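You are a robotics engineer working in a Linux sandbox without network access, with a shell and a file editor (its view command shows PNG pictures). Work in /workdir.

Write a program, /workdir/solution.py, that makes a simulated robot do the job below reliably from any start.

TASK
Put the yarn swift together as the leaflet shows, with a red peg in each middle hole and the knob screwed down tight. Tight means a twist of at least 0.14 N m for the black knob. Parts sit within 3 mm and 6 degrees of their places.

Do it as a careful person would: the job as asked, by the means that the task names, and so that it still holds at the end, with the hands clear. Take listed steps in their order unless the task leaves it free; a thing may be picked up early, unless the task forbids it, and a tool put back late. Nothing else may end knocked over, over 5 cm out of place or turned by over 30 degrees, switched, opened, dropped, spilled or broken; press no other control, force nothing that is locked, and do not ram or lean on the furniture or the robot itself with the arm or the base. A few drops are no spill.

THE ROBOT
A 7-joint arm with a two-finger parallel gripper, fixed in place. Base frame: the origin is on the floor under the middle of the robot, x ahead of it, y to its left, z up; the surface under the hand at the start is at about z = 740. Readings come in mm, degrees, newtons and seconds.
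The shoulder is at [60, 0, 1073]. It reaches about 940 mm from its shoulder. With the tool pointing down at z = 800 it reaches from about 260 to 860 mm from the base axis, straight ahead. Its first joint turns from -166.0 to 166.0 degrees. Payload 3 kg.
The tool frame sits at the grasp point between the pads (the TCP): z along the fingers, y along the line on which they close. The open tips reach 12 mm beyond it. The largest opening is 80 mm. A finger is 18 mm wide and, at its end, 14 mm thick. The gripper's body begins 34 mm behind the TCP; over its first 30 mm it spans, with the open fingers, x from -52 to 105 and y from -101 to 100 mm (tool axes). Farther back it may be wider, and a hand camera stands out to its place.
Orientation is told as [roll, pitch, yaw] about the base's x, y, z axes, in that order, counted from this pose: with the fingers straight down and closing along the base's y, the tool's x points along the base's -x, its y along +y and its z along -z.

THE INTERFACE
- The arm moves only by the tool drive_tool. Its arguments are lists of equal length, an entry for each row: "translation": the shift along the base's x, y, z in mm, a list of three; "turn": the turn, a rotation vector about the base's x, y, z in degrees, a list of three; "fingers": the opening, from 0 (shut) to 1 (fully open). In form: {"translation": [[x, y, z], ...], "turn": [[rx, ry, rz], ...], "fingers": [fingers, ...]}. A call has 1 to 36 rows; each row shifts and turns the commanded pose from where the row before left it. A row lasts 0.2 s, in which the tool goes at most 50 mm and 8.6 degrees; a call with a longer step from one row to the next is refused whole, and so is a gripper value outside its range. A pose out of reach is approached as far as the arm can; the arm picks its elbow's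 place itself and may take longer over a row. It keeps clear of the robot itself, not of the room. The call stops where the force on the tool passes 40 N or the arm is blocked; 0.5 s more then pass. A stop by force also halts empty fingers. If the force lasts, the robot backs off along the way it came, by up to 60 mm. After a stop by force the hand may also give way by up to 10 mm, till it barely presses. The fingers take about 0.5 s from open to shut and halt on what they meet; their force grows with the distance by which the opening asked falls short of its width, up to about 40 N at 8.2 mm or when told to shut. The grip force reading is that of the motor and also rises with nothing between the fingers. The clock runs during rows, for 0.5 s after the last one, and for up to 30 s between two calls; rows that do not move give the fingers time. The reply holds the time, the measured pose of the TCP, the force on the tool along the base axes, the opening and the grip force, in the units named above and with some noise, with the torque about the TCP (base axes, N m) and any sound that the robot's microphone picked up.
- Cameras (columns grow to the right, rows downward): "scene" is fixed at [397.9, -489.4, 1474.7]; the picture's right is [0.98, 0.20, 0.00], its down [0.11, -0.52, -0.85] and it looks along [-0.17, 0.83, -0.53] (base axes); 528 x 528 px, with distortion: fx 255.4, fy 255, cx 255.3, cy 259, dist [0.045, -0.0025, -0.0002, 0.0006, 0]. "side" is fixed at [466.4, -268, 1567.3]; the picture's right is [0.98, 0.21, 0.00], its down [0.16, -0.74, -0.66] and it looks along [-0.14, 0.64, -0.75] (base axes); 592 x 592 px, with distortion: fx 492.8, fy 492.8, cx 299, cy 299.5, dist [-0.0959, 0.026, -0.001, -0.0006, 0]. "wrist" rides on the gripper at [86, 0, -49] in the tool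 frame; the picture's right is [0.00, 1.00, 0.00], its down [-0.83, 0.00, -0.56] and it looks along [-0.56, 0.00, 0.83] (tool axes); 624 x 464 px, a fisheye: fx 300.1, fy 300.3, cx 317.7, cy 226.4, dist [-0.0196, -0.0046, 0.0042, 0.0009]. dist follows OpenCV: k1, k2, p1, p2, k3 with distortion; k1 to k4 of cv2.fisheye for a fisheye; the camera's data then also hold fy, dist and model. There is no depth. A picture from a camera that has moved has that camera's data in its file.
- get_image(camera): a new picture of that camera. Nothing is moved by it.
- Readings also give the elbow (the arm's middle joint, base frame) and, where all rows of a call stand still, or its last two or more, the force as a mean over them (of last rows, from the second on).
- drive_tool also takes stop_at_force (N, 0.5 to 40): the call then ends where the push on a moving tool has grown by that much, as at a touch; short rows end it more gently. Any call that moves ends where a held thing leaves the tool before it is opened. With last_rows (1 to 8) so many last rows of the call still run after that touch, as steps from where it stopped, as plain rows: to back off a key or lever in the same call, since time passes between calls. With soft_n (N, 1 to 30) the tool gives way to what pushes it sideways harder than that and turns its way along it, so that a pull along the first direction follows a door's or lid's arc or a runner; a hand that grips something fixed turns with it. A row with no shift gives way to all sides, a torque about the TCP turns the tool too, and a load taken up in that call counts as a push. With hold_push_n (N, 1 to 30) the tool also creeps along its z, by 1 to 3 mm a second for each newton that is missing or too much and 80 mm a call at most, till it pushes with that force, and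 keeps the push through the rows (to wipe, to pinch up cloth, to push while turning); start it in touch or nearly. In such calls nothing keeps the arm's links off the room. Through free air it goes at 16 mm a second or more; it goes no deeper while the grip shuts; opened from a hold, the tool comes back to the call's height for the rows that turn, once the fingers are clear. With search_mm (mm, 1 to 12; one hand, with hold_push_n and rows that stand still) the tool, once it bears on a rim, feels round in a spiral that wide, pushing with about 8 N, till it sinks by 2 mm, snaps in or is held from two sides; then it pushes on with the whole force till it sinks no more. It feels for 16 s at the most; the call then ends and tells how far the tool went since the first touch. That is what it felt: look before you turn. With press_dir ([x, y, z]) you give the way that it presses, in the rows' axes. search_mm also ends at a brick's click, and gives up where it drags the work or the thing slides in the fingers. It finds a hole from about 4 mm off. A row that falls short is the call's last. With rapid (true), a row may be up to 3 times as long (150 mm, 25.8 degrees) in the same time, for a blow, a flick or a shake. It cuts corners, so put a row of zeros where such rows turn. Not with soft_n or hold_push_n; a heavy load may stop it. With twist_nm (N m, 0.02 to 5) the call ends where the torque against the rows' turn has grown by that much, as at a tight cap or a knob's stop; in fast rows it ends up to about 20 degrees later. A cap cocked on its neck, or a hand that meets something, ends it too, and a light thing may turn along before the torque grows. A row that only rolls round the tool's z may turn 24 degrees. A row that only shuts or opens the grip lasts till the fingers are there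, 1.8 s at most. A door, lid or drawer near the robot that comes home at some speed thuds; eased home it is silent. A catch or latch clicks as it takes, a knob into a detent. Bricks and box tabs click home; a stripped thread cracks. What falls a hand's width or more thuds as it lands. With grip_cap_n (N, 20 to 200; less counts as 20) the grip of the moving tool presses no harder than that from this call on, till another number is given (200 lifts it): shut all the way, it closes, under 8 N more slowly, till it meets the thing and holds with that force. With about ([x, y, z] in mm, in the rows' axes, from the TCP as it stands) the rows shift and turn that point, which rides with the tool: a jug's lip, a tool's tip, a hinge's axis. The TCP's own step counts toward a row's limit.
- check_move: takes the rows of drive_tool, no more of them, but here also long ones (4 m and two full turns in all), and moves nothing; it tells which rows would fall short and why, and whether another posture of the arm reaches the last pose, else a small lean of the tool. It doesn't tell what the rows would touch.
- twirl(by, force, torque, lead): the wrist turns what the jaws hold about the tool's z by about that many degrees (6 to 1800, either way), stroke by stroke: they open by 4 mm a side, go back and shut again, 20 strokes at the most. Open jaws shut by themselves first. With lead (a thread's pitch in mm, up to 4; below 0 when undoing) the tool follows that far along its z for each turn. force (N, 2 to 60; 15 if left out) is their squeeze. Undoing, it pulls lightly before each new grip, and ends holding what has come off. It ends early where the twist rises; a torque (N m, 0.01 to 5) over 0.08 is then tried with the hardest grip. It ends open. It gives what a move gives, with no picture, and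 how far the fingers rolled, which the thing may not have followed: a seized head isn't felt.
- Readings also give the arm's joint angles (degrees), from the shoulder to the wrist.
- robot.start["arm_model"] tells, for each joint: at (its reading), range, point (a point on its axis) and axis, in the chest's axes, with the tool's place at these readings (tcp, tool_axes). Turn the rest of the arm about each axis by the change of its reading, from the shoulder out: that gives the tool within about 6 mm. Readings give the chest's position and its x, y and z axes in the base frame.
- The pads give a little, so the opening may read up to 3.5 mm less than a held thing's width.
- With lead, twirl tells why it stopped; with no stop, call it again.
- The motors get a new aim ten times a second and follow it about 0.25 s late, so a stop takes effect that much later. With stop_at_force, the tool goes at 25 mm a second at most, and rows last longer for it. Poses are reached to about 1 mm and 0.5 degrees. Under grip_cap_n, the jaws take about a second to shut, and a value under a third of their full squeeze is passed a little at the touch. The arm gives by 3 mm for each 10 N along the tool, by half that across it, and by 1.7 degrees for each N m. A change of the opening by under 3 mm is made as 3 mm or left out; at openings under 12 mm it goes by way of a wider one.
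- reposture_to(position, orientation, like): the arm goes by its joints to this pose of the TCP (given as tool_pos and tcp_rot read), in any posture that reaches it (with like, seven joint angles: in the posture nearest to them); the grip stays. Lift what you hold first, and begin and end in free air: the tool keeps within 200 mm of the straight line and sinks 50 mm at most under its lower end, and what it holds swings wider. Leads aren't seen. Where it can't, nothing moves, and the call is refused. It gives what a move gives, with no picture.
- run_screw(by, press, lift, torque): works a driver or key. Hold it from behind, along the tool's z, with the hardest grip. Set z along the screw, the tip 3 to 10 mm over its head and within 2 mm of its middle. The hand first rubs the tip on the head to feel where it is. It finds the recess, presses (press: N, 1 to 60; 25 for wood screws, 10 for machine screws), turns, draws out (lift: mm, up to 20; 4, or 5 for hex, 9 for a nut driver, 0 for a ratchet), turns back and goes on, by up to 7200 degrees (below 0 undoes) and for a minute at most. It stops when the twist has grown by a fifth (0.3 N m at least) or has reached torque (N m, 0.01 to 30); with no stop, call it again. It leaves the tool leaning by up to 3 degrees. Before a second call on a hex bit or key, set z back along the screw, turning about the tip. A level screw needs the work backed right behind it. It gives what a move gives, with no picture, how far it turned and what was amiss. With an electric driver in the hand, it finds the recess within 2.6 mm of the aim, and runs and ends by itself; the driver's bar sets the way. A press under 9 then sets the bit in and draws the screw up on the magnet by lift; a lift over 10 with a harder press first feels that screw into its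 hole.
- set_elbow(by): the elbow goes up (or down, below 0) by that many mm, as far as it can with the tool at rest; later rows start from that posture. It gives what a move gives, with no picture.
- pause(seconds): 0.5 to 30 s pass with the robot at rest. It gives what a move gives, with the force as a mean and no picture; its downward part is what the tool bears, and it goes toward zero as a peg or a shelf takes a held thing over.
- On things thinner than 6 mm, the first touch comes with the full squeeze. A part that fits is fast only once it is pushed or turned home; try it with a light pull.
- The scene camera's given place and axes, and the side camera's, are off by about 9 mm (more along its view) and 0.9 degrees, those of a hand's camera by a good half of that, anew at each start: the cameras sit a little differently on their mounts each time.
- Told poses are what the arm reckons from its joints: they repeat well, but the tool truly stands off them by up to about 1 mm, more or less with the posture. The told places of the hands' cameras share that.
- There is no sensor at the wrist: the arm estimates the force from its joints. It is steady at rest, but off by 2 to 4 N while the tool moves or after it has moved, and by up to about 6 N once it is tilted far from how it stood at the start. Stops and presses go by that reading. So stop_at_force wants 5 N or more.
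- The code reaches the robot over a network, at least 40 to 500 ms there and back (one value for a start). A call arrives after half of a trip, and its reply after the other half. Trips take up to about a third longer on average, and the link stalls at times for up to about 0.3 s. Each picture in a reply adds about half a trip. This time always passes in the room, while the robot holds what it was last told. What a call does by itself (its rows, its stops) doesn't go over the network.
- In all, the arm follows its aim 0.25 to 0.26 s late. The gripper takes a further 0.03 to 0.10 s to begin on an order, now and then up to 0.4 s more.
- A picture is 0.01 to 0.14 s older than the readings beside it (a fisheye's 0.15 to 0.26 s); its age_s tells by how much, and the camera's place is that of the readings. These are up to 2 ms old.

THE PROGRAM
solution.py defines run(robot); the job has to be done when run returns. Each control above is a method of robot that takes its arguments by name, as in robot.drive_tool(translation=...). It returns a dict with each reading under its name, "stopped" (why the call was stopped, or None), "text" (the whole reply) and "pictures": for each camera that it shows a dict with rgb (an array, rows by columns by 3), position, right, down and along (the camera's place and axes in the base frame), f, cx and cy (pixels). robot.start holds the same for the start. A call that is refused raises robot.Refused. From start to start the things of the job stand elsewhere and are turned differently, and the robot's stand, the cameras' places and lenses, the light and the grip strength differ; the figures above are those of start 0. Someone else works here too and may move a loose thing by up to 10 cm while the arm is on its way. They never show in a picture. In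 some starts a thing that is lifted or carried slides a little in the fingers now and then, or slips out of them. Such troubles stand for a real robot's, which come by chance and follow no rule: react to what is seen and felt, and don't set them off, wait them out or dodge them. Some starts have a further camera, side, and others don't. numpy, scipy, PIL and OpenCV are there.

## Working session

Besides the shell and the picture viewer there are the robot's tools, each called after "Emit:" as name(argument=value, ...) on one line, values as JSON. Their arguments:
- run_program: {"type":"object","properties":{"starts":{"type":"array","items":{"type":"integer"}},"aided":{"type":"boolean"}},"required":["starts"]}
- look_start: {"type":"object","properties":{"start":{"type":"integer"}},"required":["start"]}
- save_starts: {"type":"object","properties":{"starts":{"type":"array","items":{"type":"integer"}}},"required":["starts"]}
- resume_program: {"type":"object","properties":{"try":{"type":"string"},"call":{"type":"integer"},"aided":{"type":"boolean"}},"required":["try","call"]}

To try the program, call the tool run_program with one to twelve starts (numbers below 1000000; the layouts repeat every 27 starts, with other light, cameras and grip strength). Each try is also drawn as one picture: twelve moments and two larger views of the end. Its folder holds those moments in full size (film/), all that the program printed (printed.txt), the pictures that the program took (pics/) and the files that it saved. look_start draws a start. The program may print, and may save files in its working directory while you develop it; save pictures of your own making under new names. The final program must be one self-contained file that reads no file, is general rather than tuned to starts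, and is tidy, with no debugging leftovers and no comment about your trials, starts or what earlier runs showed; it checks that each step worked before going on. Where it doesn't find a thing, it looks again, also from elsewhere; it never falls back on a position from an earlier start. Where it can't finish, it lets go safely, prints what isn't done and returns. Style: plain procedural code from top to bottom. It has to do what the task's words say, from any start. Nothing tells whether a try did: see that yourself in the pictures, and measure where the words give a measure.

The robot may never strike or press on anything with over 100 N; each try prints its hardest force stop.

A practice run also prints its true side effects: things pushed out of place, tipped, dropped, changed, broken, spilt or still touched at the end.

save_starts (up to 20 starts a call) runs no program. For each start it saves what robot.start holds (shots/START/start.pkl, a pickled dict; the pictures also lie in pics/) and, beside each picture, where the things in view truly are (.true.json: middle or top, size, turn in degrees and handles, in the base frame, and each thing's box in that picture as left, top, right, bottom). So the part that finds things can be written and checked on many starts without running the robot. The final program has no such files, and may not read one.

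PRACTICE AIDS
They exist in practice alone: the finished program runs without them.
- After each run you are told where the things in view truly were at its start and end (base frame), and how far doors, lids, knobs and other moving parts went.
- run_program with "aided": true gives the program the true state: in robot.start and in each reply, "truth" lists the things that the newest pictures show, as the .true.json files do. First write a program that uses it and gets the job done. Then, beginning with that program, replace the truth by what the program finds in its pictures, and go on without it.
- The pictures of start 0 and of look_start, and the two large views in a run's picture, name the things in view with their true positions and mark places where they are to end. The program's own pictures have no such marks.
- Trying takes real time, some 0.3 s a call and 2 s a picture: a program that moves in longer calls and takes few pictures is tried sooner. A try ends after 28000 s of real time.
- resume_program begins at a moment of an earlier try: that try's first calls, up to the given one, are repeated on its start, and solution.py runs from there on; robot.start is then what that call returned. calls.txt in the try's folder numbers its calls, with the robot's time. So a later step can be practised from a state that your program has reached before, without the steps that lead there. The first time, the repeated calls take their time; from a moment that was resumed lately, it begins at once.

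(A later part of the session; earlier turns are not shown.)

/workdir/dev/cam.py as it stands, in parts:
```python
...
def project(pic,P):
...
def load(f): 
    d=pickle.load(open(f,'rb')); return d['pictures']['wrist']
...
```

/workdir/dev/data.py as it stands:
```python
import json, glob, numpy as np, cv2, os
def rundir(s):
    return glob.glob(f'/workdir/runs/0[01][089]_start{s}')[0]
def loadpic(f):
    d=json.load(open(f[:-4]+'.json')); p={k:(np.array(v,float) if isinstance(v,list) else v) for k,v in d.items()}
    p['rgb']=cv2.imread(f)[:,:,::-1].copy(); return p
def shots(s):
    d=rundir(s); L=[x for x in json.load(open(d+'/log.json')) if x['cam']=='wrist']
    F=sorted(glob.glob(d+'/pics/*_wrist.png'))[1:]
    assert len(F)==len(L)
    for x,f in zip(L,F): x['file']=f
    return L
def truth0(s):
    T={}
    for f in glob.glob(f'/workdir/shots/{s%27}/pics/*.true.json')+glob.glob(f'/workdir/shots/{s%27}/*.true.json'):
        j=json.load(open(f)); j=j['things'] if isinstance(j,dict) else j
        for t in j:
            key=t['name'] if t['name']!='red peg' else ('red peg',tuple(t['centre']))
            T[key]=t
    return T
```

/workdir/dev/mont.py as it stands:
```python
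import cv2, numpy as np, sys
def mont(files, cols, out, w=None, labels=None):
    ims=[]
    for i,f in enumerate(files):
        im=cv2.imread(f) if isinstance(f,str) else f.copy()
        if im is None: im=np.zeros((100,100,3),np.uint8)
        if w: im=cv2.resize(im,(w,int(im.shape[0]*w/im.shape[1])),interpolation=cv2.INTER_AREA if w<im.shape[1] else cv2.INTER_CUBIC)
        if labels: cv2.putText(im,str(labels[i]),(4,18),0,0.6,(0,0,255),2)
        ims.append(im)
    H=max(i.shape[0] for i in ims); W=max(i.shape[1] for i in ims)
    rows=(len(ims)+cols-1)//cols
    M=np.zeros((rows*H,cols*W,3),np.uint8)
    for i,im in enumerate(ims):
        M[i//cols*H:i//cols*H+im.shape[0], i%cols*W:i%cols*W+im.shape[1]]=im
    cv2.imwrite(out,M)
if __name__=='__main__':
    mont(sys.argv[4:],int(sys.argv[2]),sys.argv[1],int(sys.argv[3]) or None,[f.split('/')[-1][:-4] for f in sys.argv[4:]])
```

View /workdir/view/a.png

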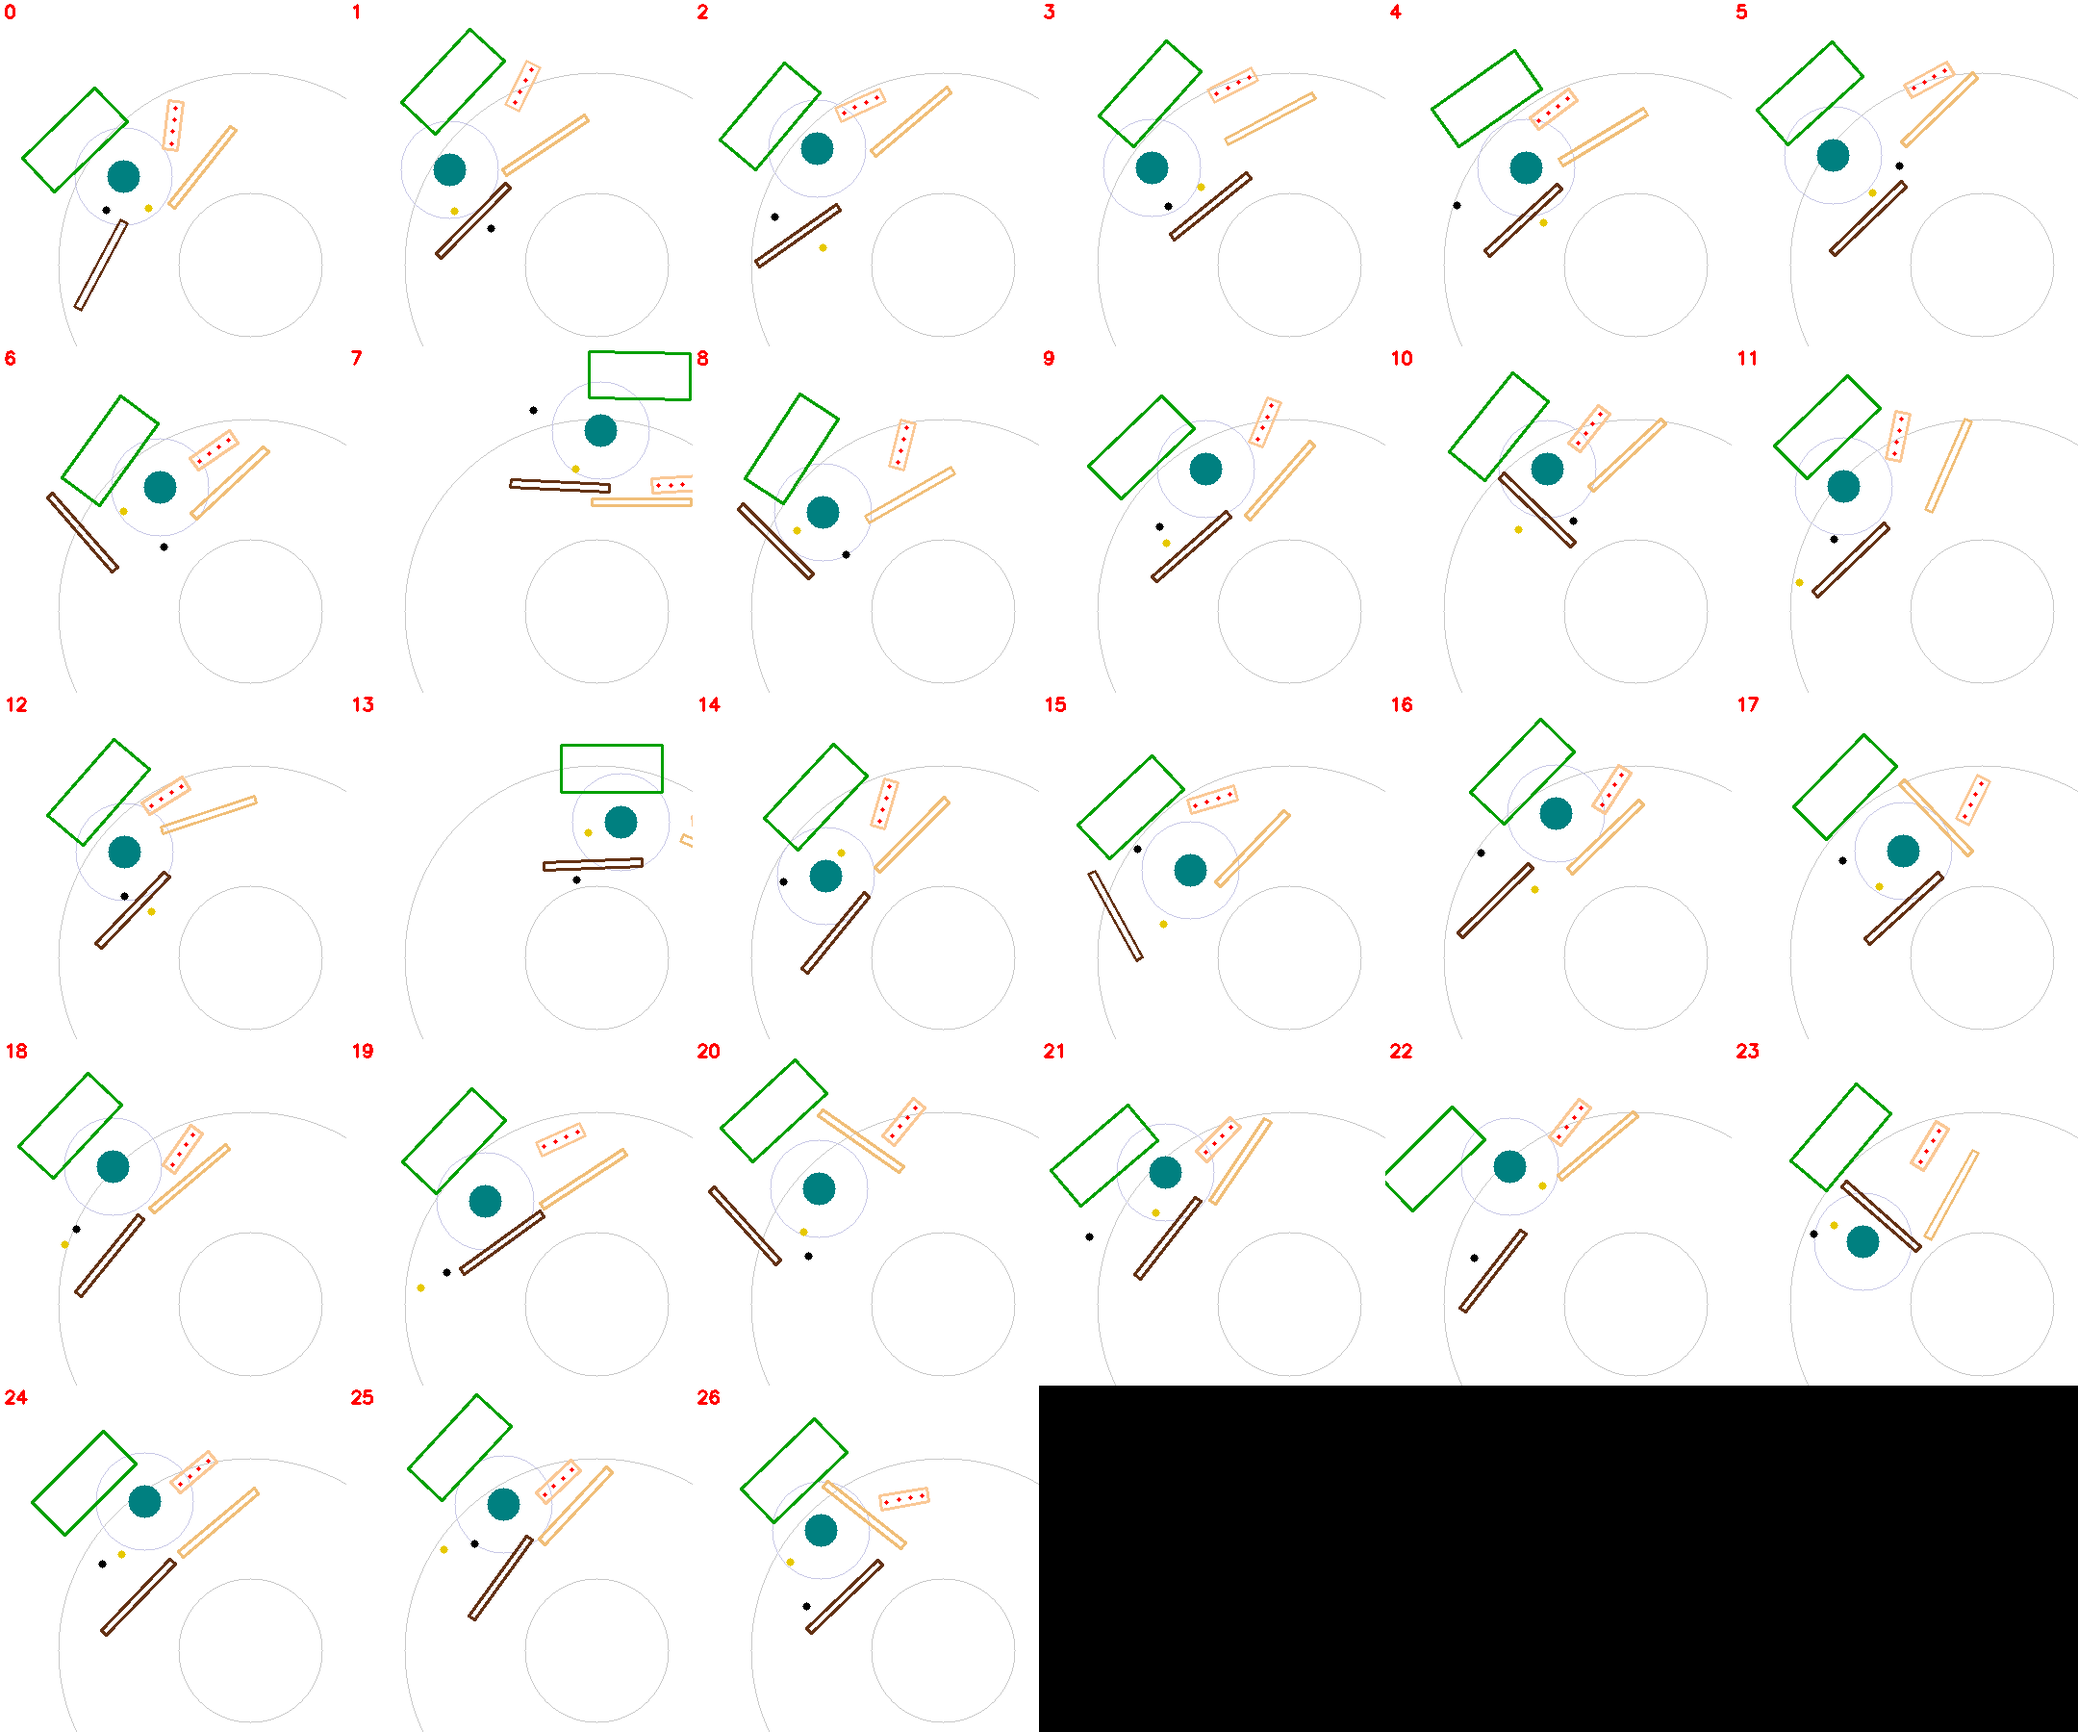

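```bash
cd /workdir; python3 - <<'EOF'
import sys; sys.path.insert(0,'dev')
from data import *
from mont import mont
mont([shots(s)[2]['file'] for s in range(27,54)],6,'view/a.png',330,list(range(27,54)))
EOF
```

```text
(no output)
```

View /workdir/view/a.png

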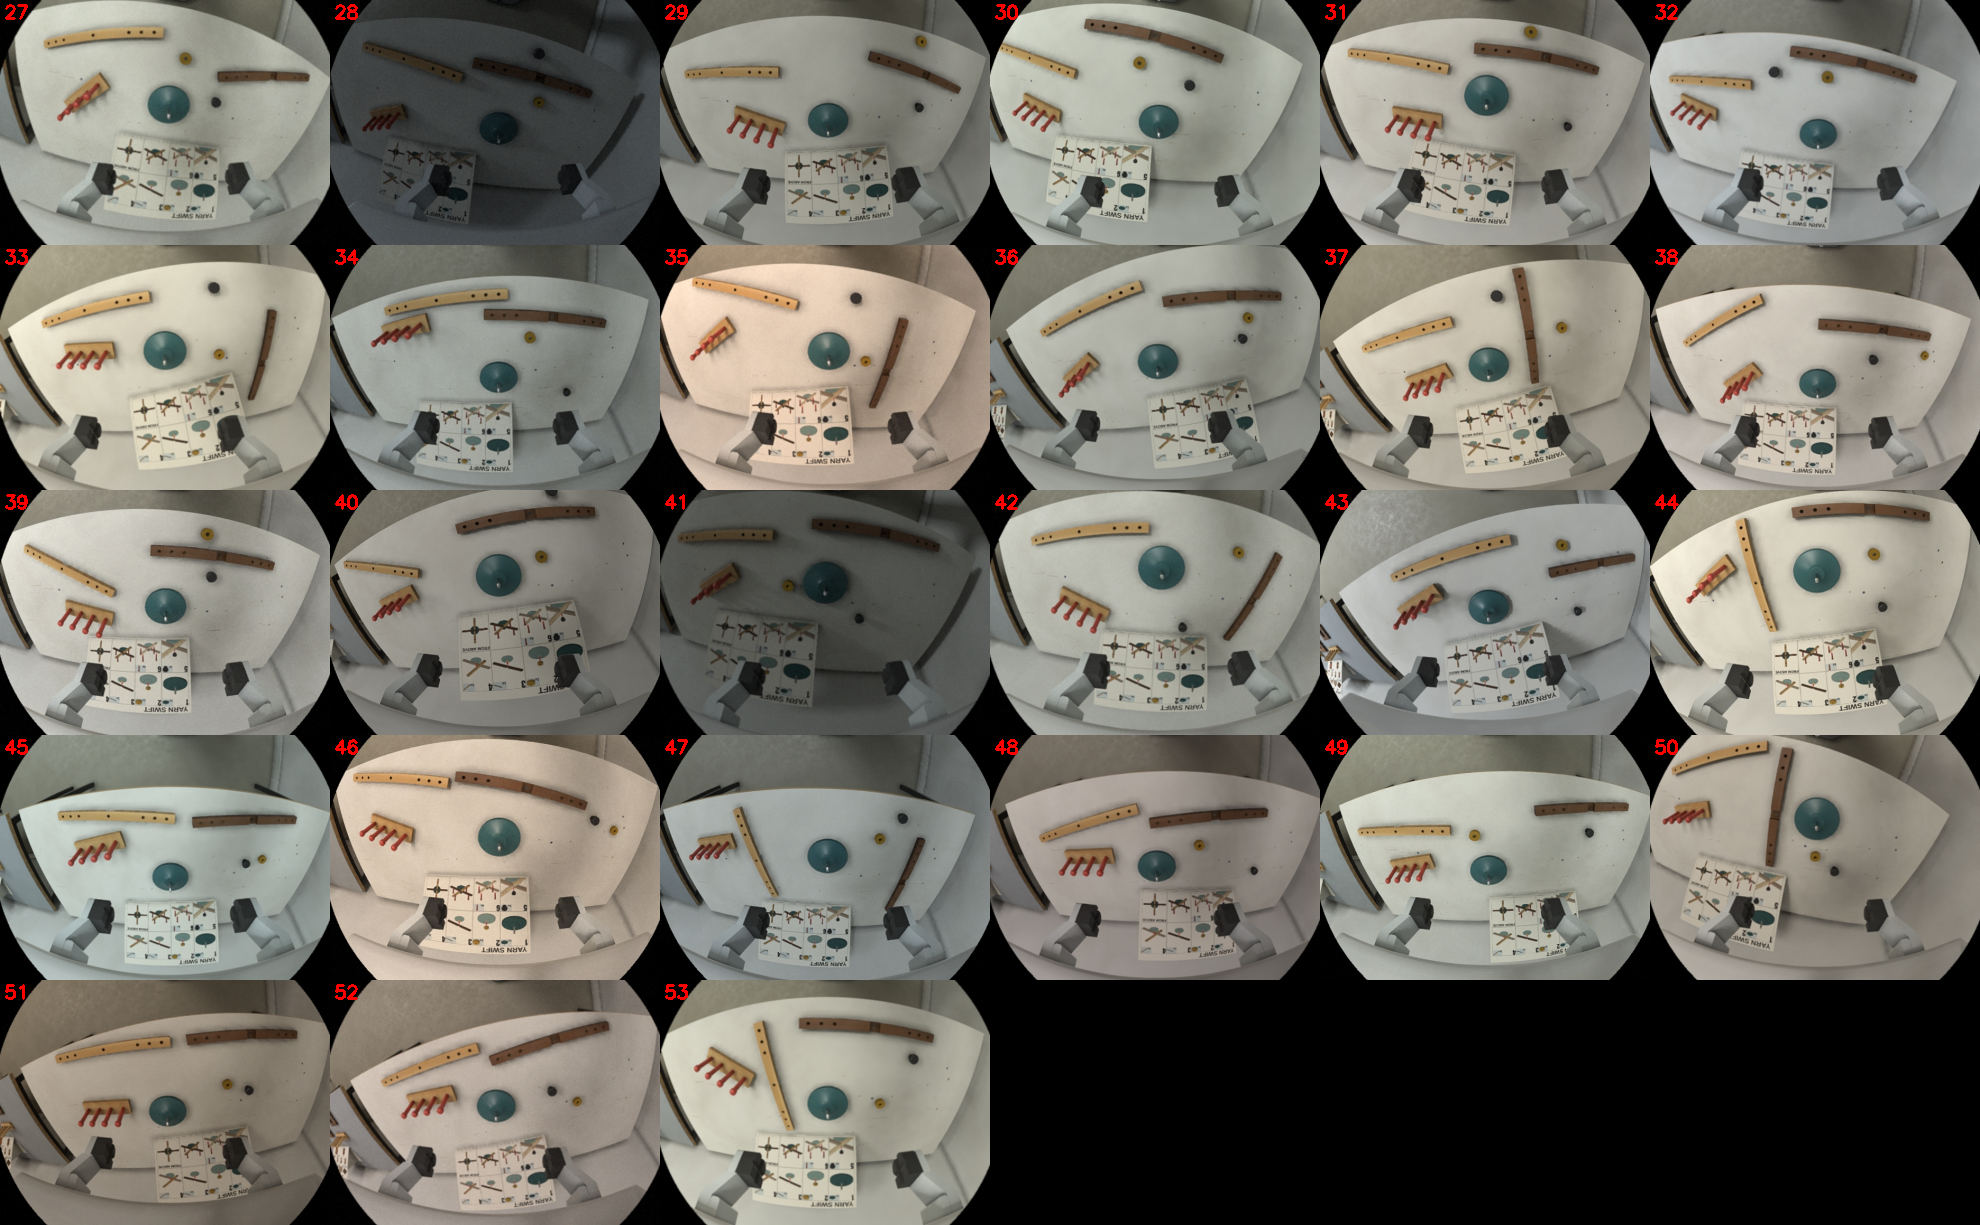

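```bash
cd /workdir; ls runs/003_start0/*.pkl runs/004_start0/*.pkl runs/005_start0/*.pkl runs/006_start0/*.pkl | sed 's/runs\///' | tr '\n' ' '; python3 - <<'EOF'
import sys,glob,pickle; sys.path.insert(0,'dev')
from mont import mont
import cv2
F=[f for d in ('003','004','005','006') for f in sorted(glob.glob(f'runs/{d}_start0/x*.pkl'))]
ims=[];L=[]
for f in F:
    p=pickle.load(open(f,'rb'))['pictures']
    if 'wrist' in p: ims.append(p['wrist']['rgb'][:,:,::-1].copy()); L.append(f[7]+f.split('/')[-1][:-4])
print(len(ims))
mont(ims,7,'view/a.png',290,L)
EOF
```

```text
003_start0/x01_a.pkl 003_start0/x02_leaf.pkl 003_start0/x03_foot.pkl 003_start0/x04_foot2.pkl 003_start0/x05_collar.pkl 003_start0/x06_knob.pkl 003_start0/x07_dark.pkl 003_start0/x08_dark2.pkl 003_start0/x09_pale2.pkl 003_start0/x10_pale.pkl 003_start0/x11_pegs.pkl 004_start0/x01_collar.pkl 004_start0/x02_collar.pkl 004_start0/x03_collar.pkl 004_start0/x04_collar.pkl 004_start0/x05_collar.pkl 004_start0/x06_collar.pkl 004_start0/x07_arm.pkl 004_start0/x08_arm.pkl 004_start0/x09_arm.pkl 004_start0/x10_arm.pkl 004_start0/x11_arm.pkl 004_start0/x12_arm.pkl 004_start0/x13_arm.pkl 004_start0/x14_arm.pkl 004_start0/x15_arm.pkl 004_start0/x16_arm.pkl 004_start0/x17_arm.pkl 004_start0/x18_arm.pkl 005_start0/x01_knob.pkl 005_start0/x02_knob.pkl 005_start0/x03_knob.pkl 005_start0/x04_knob.pkl 005_start0/x05_knob.pkl 005_start0/x06_knob.pkl 005_start0/x07_knob.pkl 005_start0/x08_a.pkl 005_start0/x09_knob.pkl 005_start0/x10_a.pkl 005_start0/x11_knob.pkl 005_start0/x12_a.pkl 005_start0/x13_knob.pkl 005_start0/x14_a.pkl 005_start0/x15_knob.pkl 006_start0/x01_pre.pkl 006_start0/x02_held.pkl 006_start0/x03_up.pkl 006_start0/x04_a.pkl 006_start0/x05_over.pkl 006_start0/x06_a.pkl 006_start0/x07_in.pkl 006_start0/x08_a.pkl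 006_start0/x09_a.pkl 006_start0/x10_in.pkl 006_start0/x11_a.pkl 006_start0/x12_done.pkl 006_start0/x13_a.pkl 006_start0/x14_pre.pkl 006_start0/x15_held.pkl 006_start0/x16_up.pkl 006_start0/x17_a.pkl 006_start0/x18_over.pkl 006_start0/x19_a.pkl 006_start0/x20_in.pkl 006_start0/x21_a.pkl 006_start0/x22_a.pkl 006_start0/x23_in.pkl 006_start0/x24_a.pkl 006_start0/x25_done.pkl 006_start0/x26_a.pkl 51
```

View /workdir/view/a.png

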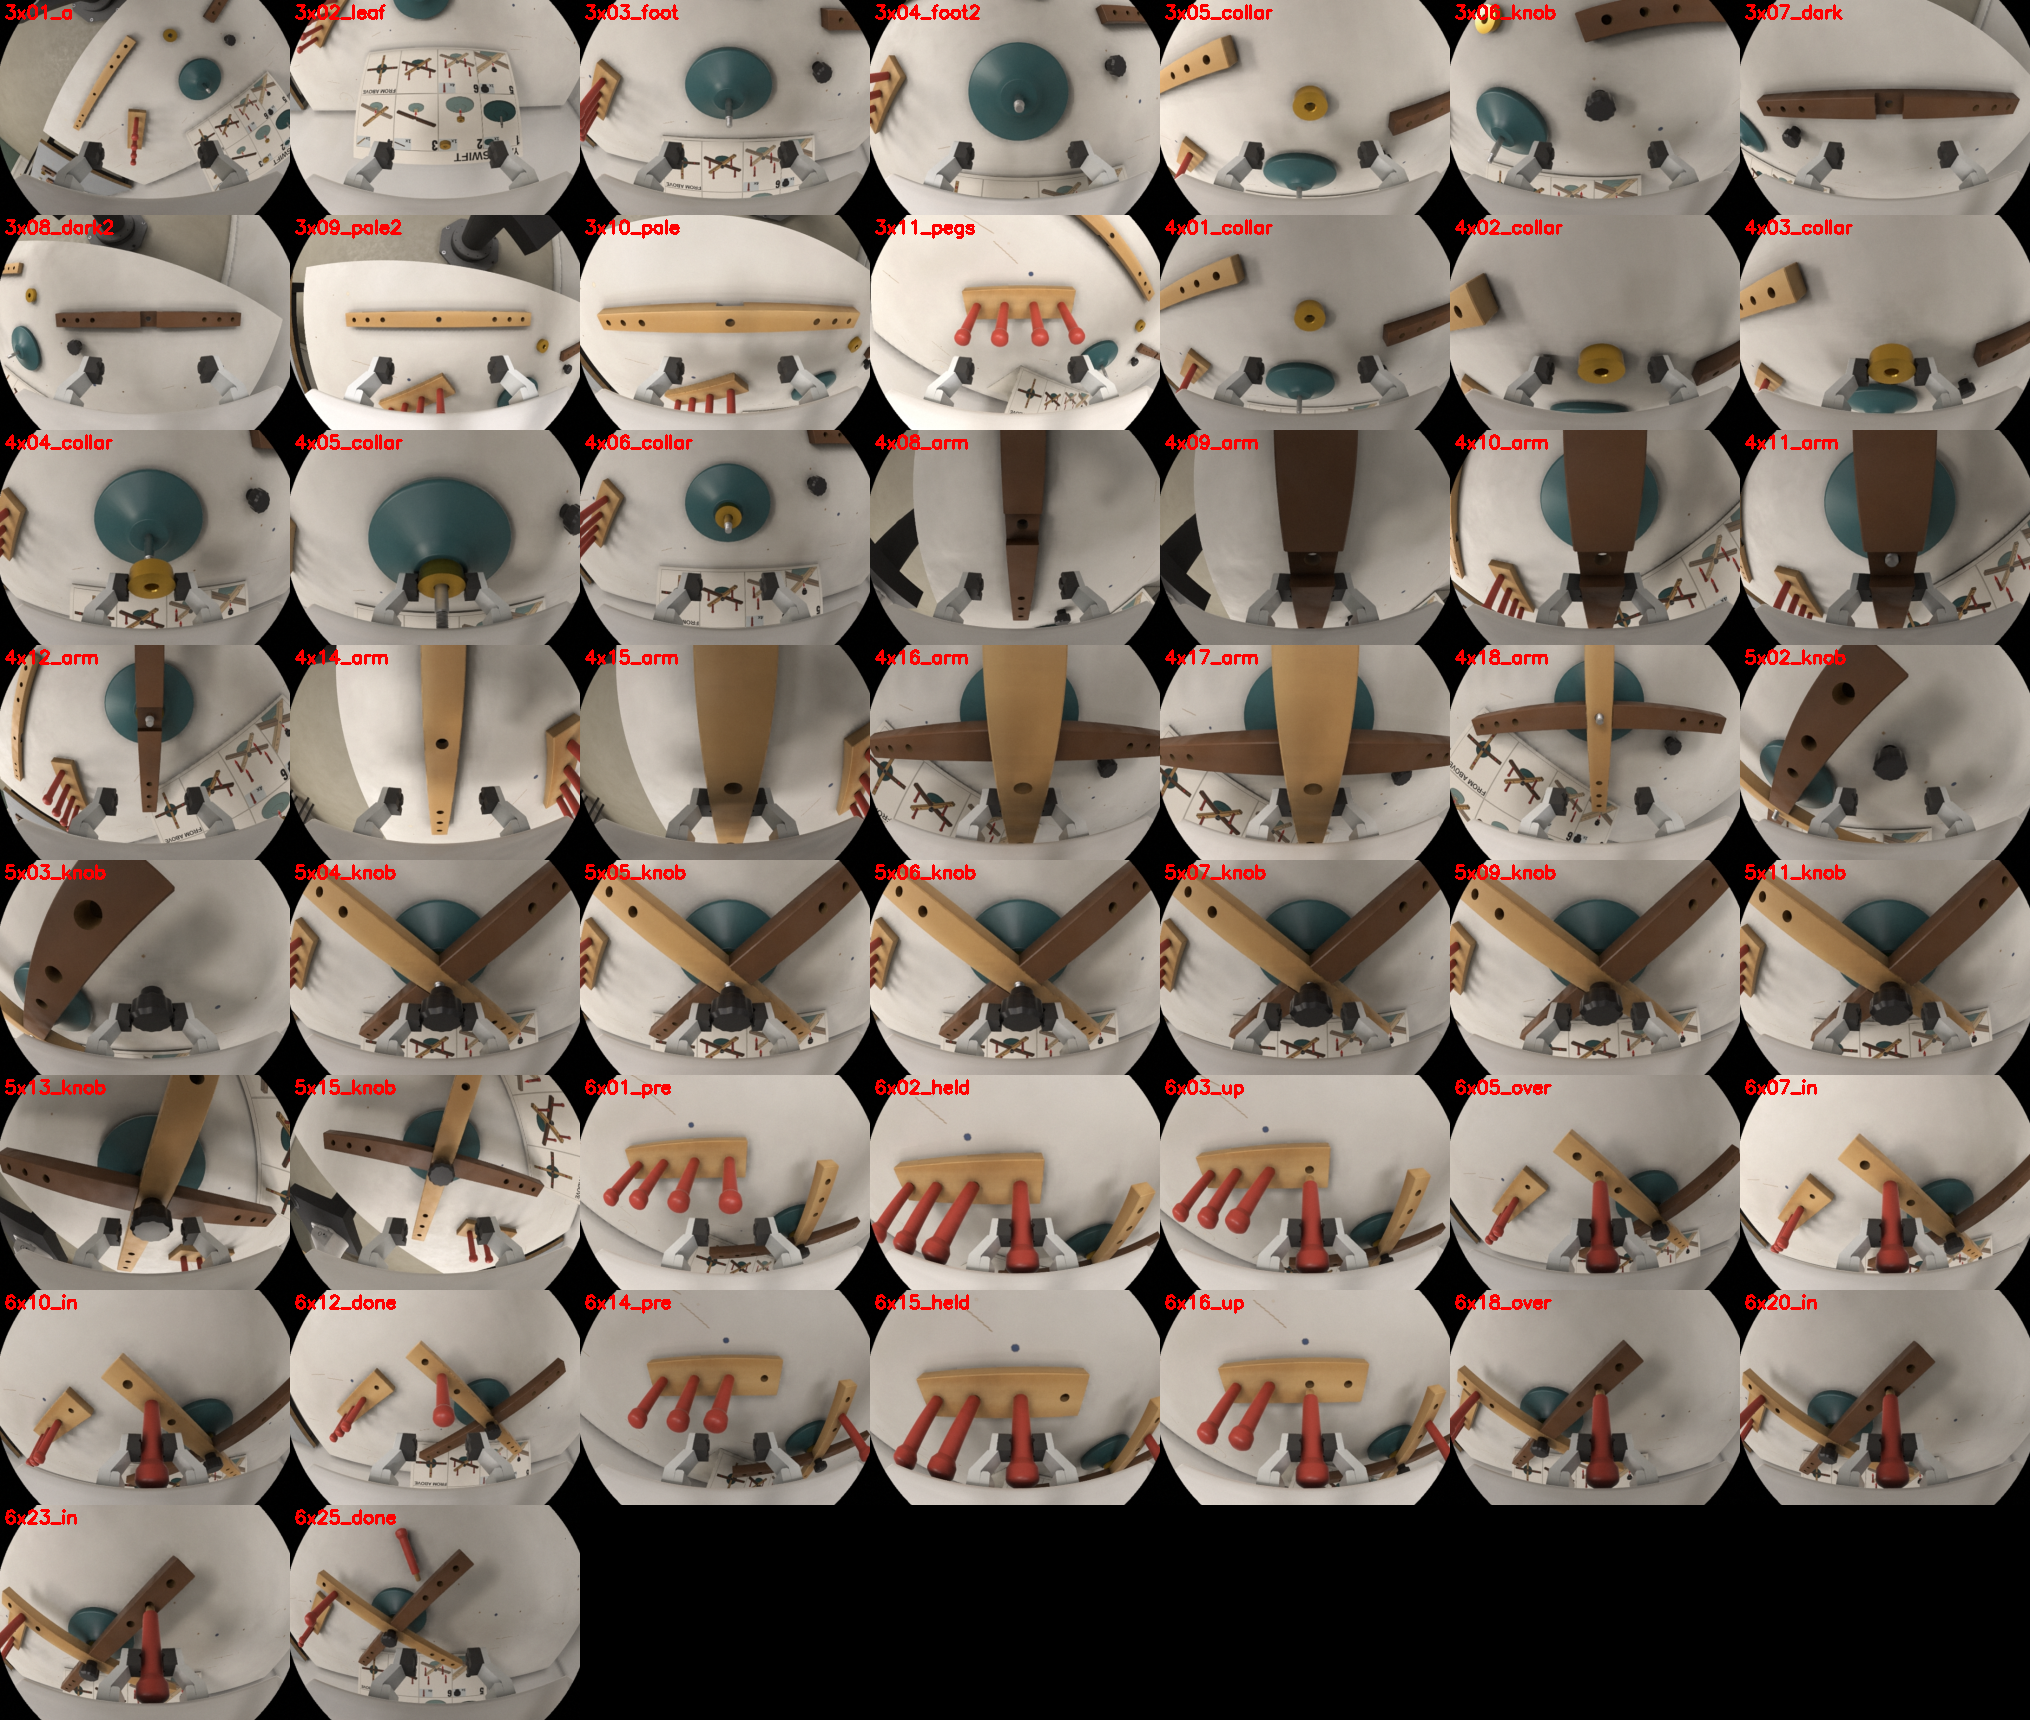

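```bash
cd /workdir; python3 - <<'EOF'
import sys,glob,pickle; sys.path.insert(0,'dev')
from mont import mont
import cv2, numpy as np
def g(f,x0,y0,x1,y1):
    im=pickle.load(open('runs/'+f+'.pkl','rb'))['pictures']['wrist']['rgb'][y0:y1,x0:x1,::-1]
    im=(255*(im/255.)**0.7).astype(np.uint8)
    return cv2.resize(im,(600,600),interpolation=cv2.INTER_CUBIC)
mont([g('005_start0/x03_knob',220,220,420,420),g('004_start0/x02_collar',220,220,420,420),g('006_start0/x03_up',200,190,440,430),g('006_start0/x25_done',200,30,350,180),g('003_start0/x05_collar',220,290,390,460),g('004_start0/x05_collar',220,230,420,430)],3,'view/a.png')
EOF
```

```text
(no output)
```

View /workdir/view/a.png

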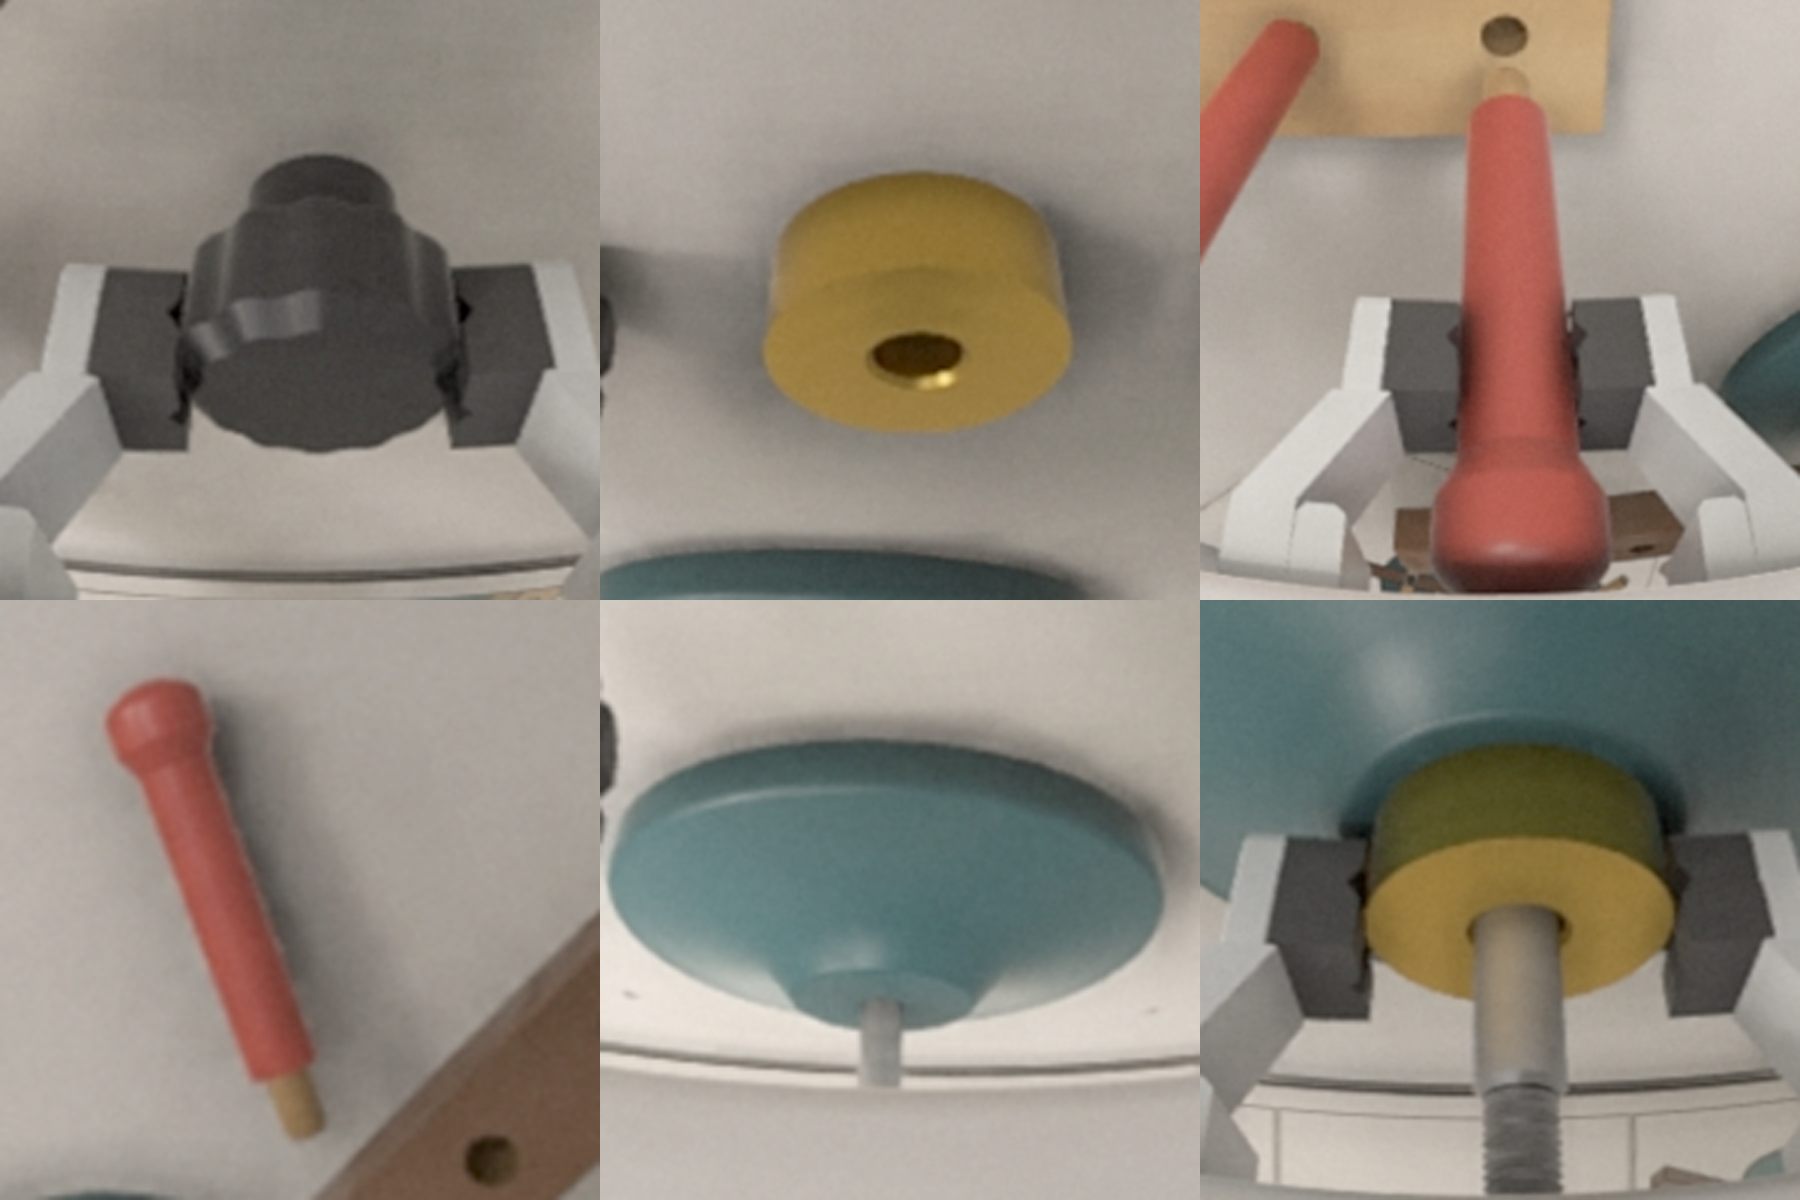

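```bash
cd /workdir; python3 - <<'EOF'
import sys,pickle; sys.path.insert(0,'dev')
from data import *
from scipy.spatial.transform import Rotation as Rot
R0=np.diag([-1.,1,-1])
np.set_printoptions(precision=2,suppress=True,linewidth=200)
for s in range(27,54):
    M=[]
    for x in shots(s):
        p=loadpic(x['file']); R=Rot.from_euler('xyz',x['tcp_rot'],degrees=True).as_matrix()@R0
        C=np.c_[p['right'],p['down'],p['along']]
        M.append(np.r_[R.T@(p['position']-x['tool_pos']),Rot.from_matrix(R.T@C).as_euler('xyz',degrees=True)])
    M=np.array(M)
    st=pickle.load(open(f'shots/{s-27}/start.pkl','rb')); p=st['pictures']['wrist']; R=Rot.from_euler('xyz',st['tcp_rot'],degrees=True).as_matrix()@R0
    print(s,np.median(M,0),M.std(0),R.T@(np.array(p['position'])-st['tool_pos']),st['tool_pos'],st['chest position'],st['arm_model']['joints'][1]['point'] if 'joints' in st['arm_model'] else '')
print(st['arm_model'])
EOF
```

```text
27 [ 86.06  -0.31 -48.85 -34.23  -0.02  90.06] [0.28 0.41 0.24 0.1  0.07 0.09] [ 85.82   0.35 -48.85] [348.9, 367.0, 1082.2] [-0.1, 0.1, 1072.9] 
28 [ 85.65  -0.05 -48.8  -34.27  -0.03  90.03] [0.4  0.35 0.48 0.09 0.06 0.11] [ 86.7   0.2 -48.6] [182.6, 520.1, 1007.8] [-0.2, 0.1, 1073.0] 
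29 [ 86.33   0.06 -48.9  -34.2   -0.03  89.94] [0.35 0.42 0.16 0.05 0.06 0.07] [ 84.58   0.17 -46.75] [1.7, 539.7, 998.9] [-0.0, -0.0, 1072.9] 
30 [ 85.81   0.31 -48.86 -34.27   0.    90.02] [0.31 0.35 0.18 0.06 0.06 0.09] [ 85.89   0.6  -48.95] [415.8, 249.2, 1010.2] [-0.1, 0.1, 1072.9] 
31 [ 85.99   0.32 -48.9  -34.24  -0.01  90.01] [0.24 0.34 0.21 0.07 0.07 0.07] [ 85.9  -0.4 -48.7] [404.3, 127.2, 1019.1] [0.2, 0.2, 1073.1] 
32 [ 85.74  -0.12 -48.7  -34.25   0.01  89.93] [0.3  0.39 0.33 0.05 0.08 0.09] [ 86.    0.3 -49. ] [441.6, 313.1, 1011.0] [-0.1, 0.0, 1073.0] 
33 [ 85.96   0.2  -48.9  -34.21   0.03  90.02] [0.34 0.35 0.15 0.07 0.06 0.07] [ 85.71   0.21 -48.95] [127.7, 356.2, 1066.4] [-0.0, -0.2, 1072.9] 
34 [ 85.82   0.22 -48.8  -34.21  -0.03  89.96] [0.27 0.31 0.24 0.05 0.04 0.07] [ 86.     0.65 -49.  ] [365.4, 319.2, 1054.3] [-0.0, 0.1, 1073.0] 
35 [ 86.09  -0.21 -48.9  -34.16   0.04  89.98] [0.3  0.3  0.22 0.06 0.08 0.09] [ 86.2   0.4 -48.9] [148.9, 494.9, 1006.6] [-0.0, -0.1, 1073.0] 
36 [ 85.61  -0.24 -49.   -34.25   0.07  90.  ] [0.29 0.38 0.2  0.05 0.07 0.05] [ 88.6  -0.3 -47. ] [479.8, -72.1, 1011.5] [0.0, 0.1, 1073.1] 
37 [ 85.81   0.41 -49.   -34.17   0.01  89.96] [0.3  0.36 0.24 0.07 0.1  0.07] [ 87.41  -0.55 -48.35] [438.6, 41.4, 999.9] [0.0, -0.0, 1072.8] 
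38 [ 85.98   0.41 -48.95 -34.24  -0.07  89.97] [0.4  0.45 0.18 0.08 0.09 0.11] [ 86.3    0.05 -49.  ] [178.6, 385.7, 998.7] [0.1, 0.0, 1073.0] 
39 [ 86.     0.25 -48.95 -34.21  -0.05  89.99] [0.41 0.32 0.2  0.07 0.06 0.08] [ 85.6  -0.3 -48.8] [453.4, 326.1, 1077.9] [-0.0, -0.2, 1073.0] 
40 [ 85.71  -0.14 -48.8  -34.24   0.04  89.94] [0.38 0.37 0.27 0.08 0.08 0.13] [ 86.1   0.2 -48.8] [404.9, -43.0, 1021.8] [-0.0, 0.1, 1072.9] 
41 [ 86.32   0.25 -48.75 -34.22  -0.04  89.99] [0.34 0.38 0.27 0.07 0.07 0.08] [ 85.7    0.25 -48.9 ] [428.9, 337.1, 988.2] [0.1, -0.0, 1073.1] 
42 [ 85.75  -0.13 -49.   -34.2    0.04  90.01] [0.31 0.21 0.27 0.06 0.07 0.06] [ 86.5   0.3 -48.9] [405.1, 244.7, 1032.1] [0.0, -0.2, 1072.8] 
43 [ 85.66  -0.3  -48.8  -34.2    0.02  90.01] [0.31 0.36 0.2  0.09 0.09 0.08] [ 85.9   0.1 -48.9] [492.6, -102.1, 1078.1] [-0.0, -0.1, 1073.1] 
44 [ 85.8    0.1  -48.95 -34.17  -0.01  90.02] [0.24 0.27 0.21 0.06 0.06 0.03] [ 86.29  -0.1  -48.65] [396.9, 104.3, 1069.3] [0.1, 0.0, 1072.9] 
45 [ 85.99  -0.25 -48.85 -34.24   0.07  90.03] [0.23 0.43 0.32 0.07 0.09 0.08] [ 85.8   0.  -48.9] [41.4, 472.1, 1064.5] [-0.0, 0.0, 1073.0] 
46 [ 85.67  -0.03 -48.93 -34.27  -0.03  89.95] [0.25 0.32 0.25 0.06 0.07 0.04] [ 85.5    0.26 -49.1 ] [382.9, 226.2, 1055.6] [-0.0, -0.1, 1073.1] 
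47 [ 86.26   0.16 -48.9  -34.23   0.03  90.14] [0.41 0.51 0.28 0.06 0.08 0.12] [ 86.1    0.05 -49.1 ] [408.2, 353.3, 993.2] [-0.0, 0.1, 1073.1] 
48 [ 86.15   0.22 -49.   -34.28   0.04  90.01] [0.45 0.41 0.28 0.08 0.1  0.11] [ 86.4   0.4 -48.8] [209.2, 317.1, 1022.2] [0.0, 0.2, 1073.0] 
49 [ 86.27   0.08 -48.95 -34.2    0.05  89.95] [0.29 0.27 0.28 0.06 0.07 0.07] [ 86.    -0.39 -49.  ] [429.5, 57.6, 991.4] [-0.2, 0.0, 1073.2] 
50 [ 86.38   0.01 -48.8  -34.21  -0.02  89.97] [0.37 0.48 0.23 0.07 0.07 0.07] [ 85.98  -0.35 -48.75] [348.3, 437.3, 1079.4] [-0.0, -0.1, 1073.2] 
51 [ 85.62  -0.03 -48.95 -34.28  -0.    89.97] [0.3  0.33 0.3  0.06 0.06 0.08] [ 85.88   0.56 -49.25] [383.9, -51.8, 1075.3] [0.0, 0.0, 1073.0] 
52 [ 85.59   0.14 -48.9  -34.13  -0.    89.91] [0.34 0.3  0.21 0.06 0.08 0.06] [ 85.6    0.35 -49.  ] [464.5, 173.4, 1057.7] [-0.1, -0.2, 1072.9] 
53 [ 86.27   0.28 -48.8  -34.21  -0.02  89.98] [0.32 0.35 0.19 0.03 0.08 0.05] [ 85.9    0.05 -49.2 ] [415.6, 250.5, 992.3] [0.1, -0.1, 1072.9] 
{'at': [34.28, -13.07, 0.86, 145.83, 0.24, 47.19, 35.03], 'range': [[-164.0, 164.0], [-99.0, 99.0], [-164.0, 164.0], [6.0, 174.0], [-164.0, 164.0], [-33.0, 179.0], [-209.0, 119.0]], 'point': [[60.0, 0.0, 0.0], [60.0, 0.0, 0.0], [1.0, -40.2, 307.8], [66.7, 6.0, 326.5], [343.5, 199.9, 126.3], [343.5, 199.9, 126.3], [415.7, 250.3, 19.3]], 'axis': [[0.0, 0.0, 1.0], [-0.5632, 0.8263, 0.0], [-0.1868, -0.1273, 0.9741], [-0.5753, 0.818, -0.0034], [0.6018, 0.4204, -0.679], [-0.573, 0.8196, -0.0003], [0.0007, 0.0001, -1.0]], 'slides': [False, False, False, False, False, False, False], 'tcp': [415.7, 250.3, -80.7], 'tool_axes': [[-1.0, 0.0013, -0.0007], [0.0013, 1.0, 0.0001], [0.0007, 0.0001, -1.0]]}
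```

```bash
cd /workdir; cat > dev/colstat.py <<'EOF'
import sys; sys.path.insert(0,'dev')
from data import *
from cam import project
def shades(rgb):
    rgb=rgb.astype(np.float32)
    coarse=rgb[::6,::6].reshape(-1,3)
    bright=coarse[coarse.min(1)>np.percentile(coarse.min(1),55)]
    rgb=rgb/np.median(bright,0)
    light=cv2.morphologyEx(cv2.medianBlur(rgb.min(2),5),cv2.MORPH_CLOSE,np.ones((61,61),np.uint8))
    light=np.maximum(cv2.blur(light,(21,21)),0.3)
    r,g,b=np.log(cv2.GaussianBlur(rgb,(0,0),0.7)/light[...,None]+0.05).transpose(2,0,1)
    return np.dstack([r-g,g-b,(r+g+b)/3])
if __name__=='__main__':
    D={}
    for s in range(27,54):
        for x in shots(s):
            p=loadpic(x['file']); F=shades(p['rgb'])
            for t in x['truth']:
                c=np.array(t['centre']); a=np.radians(t['yaw']); u=np.array([np.cos(a),np.sin(a),0]); v=np.array([-u[1],u[0],0]); n=t['name']; Z=np.array([0,0,1.])
                pts={'swift foot':[c+Z*-22+u*45,c+Z*-22-u*45,c+Z*-22+v*45],'brass collar':[c+Z*7+u*11,c+Z*7-u*11],'dark lower arm':[c+Z*10+u*60,c+Z*10-u*60],'pale upper arm':[c+Z*10+u*60,c+Z*10-u*60],'red peg':[c+Z*44,c],'black knob':[c+Z*10]}.get(n,[])
                for q in pts:
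                    uv=project(p,q)
                    if 60<uv[0]<560 and 10<uv[1]<280: D.setdefault(n,[]).append(np.r_[F[int(uv[1]+.5),int(uv[0]+.5)],s])
    np.set_printoptions(precision=2,suppress=True,linewidth=200)
    im=np.full((700,1500,3),255,np.uint8)
    for (n,v) in D.items():
        v=np.array(v); print(n,len(v),*np.percentile(v[:,:3],[2,50,98],axis=0))
        col={'swift foot':(128,128,0),'brass collar':(0,200,230),'dark lower arm':(20,50,100),'pale upper arm':(120,190,240),'red peg':(0,0,255),'black knob':(0,0,0)}[n]
        for a in v:
            cv2.circle(im,(int(300+a[0]*280),int(550-a[1]*350)),2,col,-1); cv2.circle(im,(int(1050+a[0]*280),int(100-a[2]*280)),2,col,-1)
    cv2.imwrite('view/a.png',im)
EOF
python3 dev/colstat.py
```

```text
swift foot 633 [-0.52 -0.09 -0.93] [-0.38 -0.05 -0.63] [-0.13 -0.01  0.27]
brass collar 353 [ 0.01  0.03 -1.34] [ 0.22  0.82 -0.62] [ 0.27  1.18 -0.07]
dark lower arm 293 [ 0.21  0.16 -0.91] [ 0.28  0.25 -0.78] [0.33 0.32 0.07]
pale upper arm 523 [ 0.16  0.25 -0.32] [ 0.2   0.34 -0.21] [0.24 0.4  0.03]
red peg 1063 [ 0.1   0.01 -1.12] [ 0.73  0.12 -0.66] [ 0.87  0.28 -0.02]
black knob 146 [-0.07 -0.07 -1.38] [-0.   -0.02 -1.16] [ 0.03  0.02 -0.43]
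```

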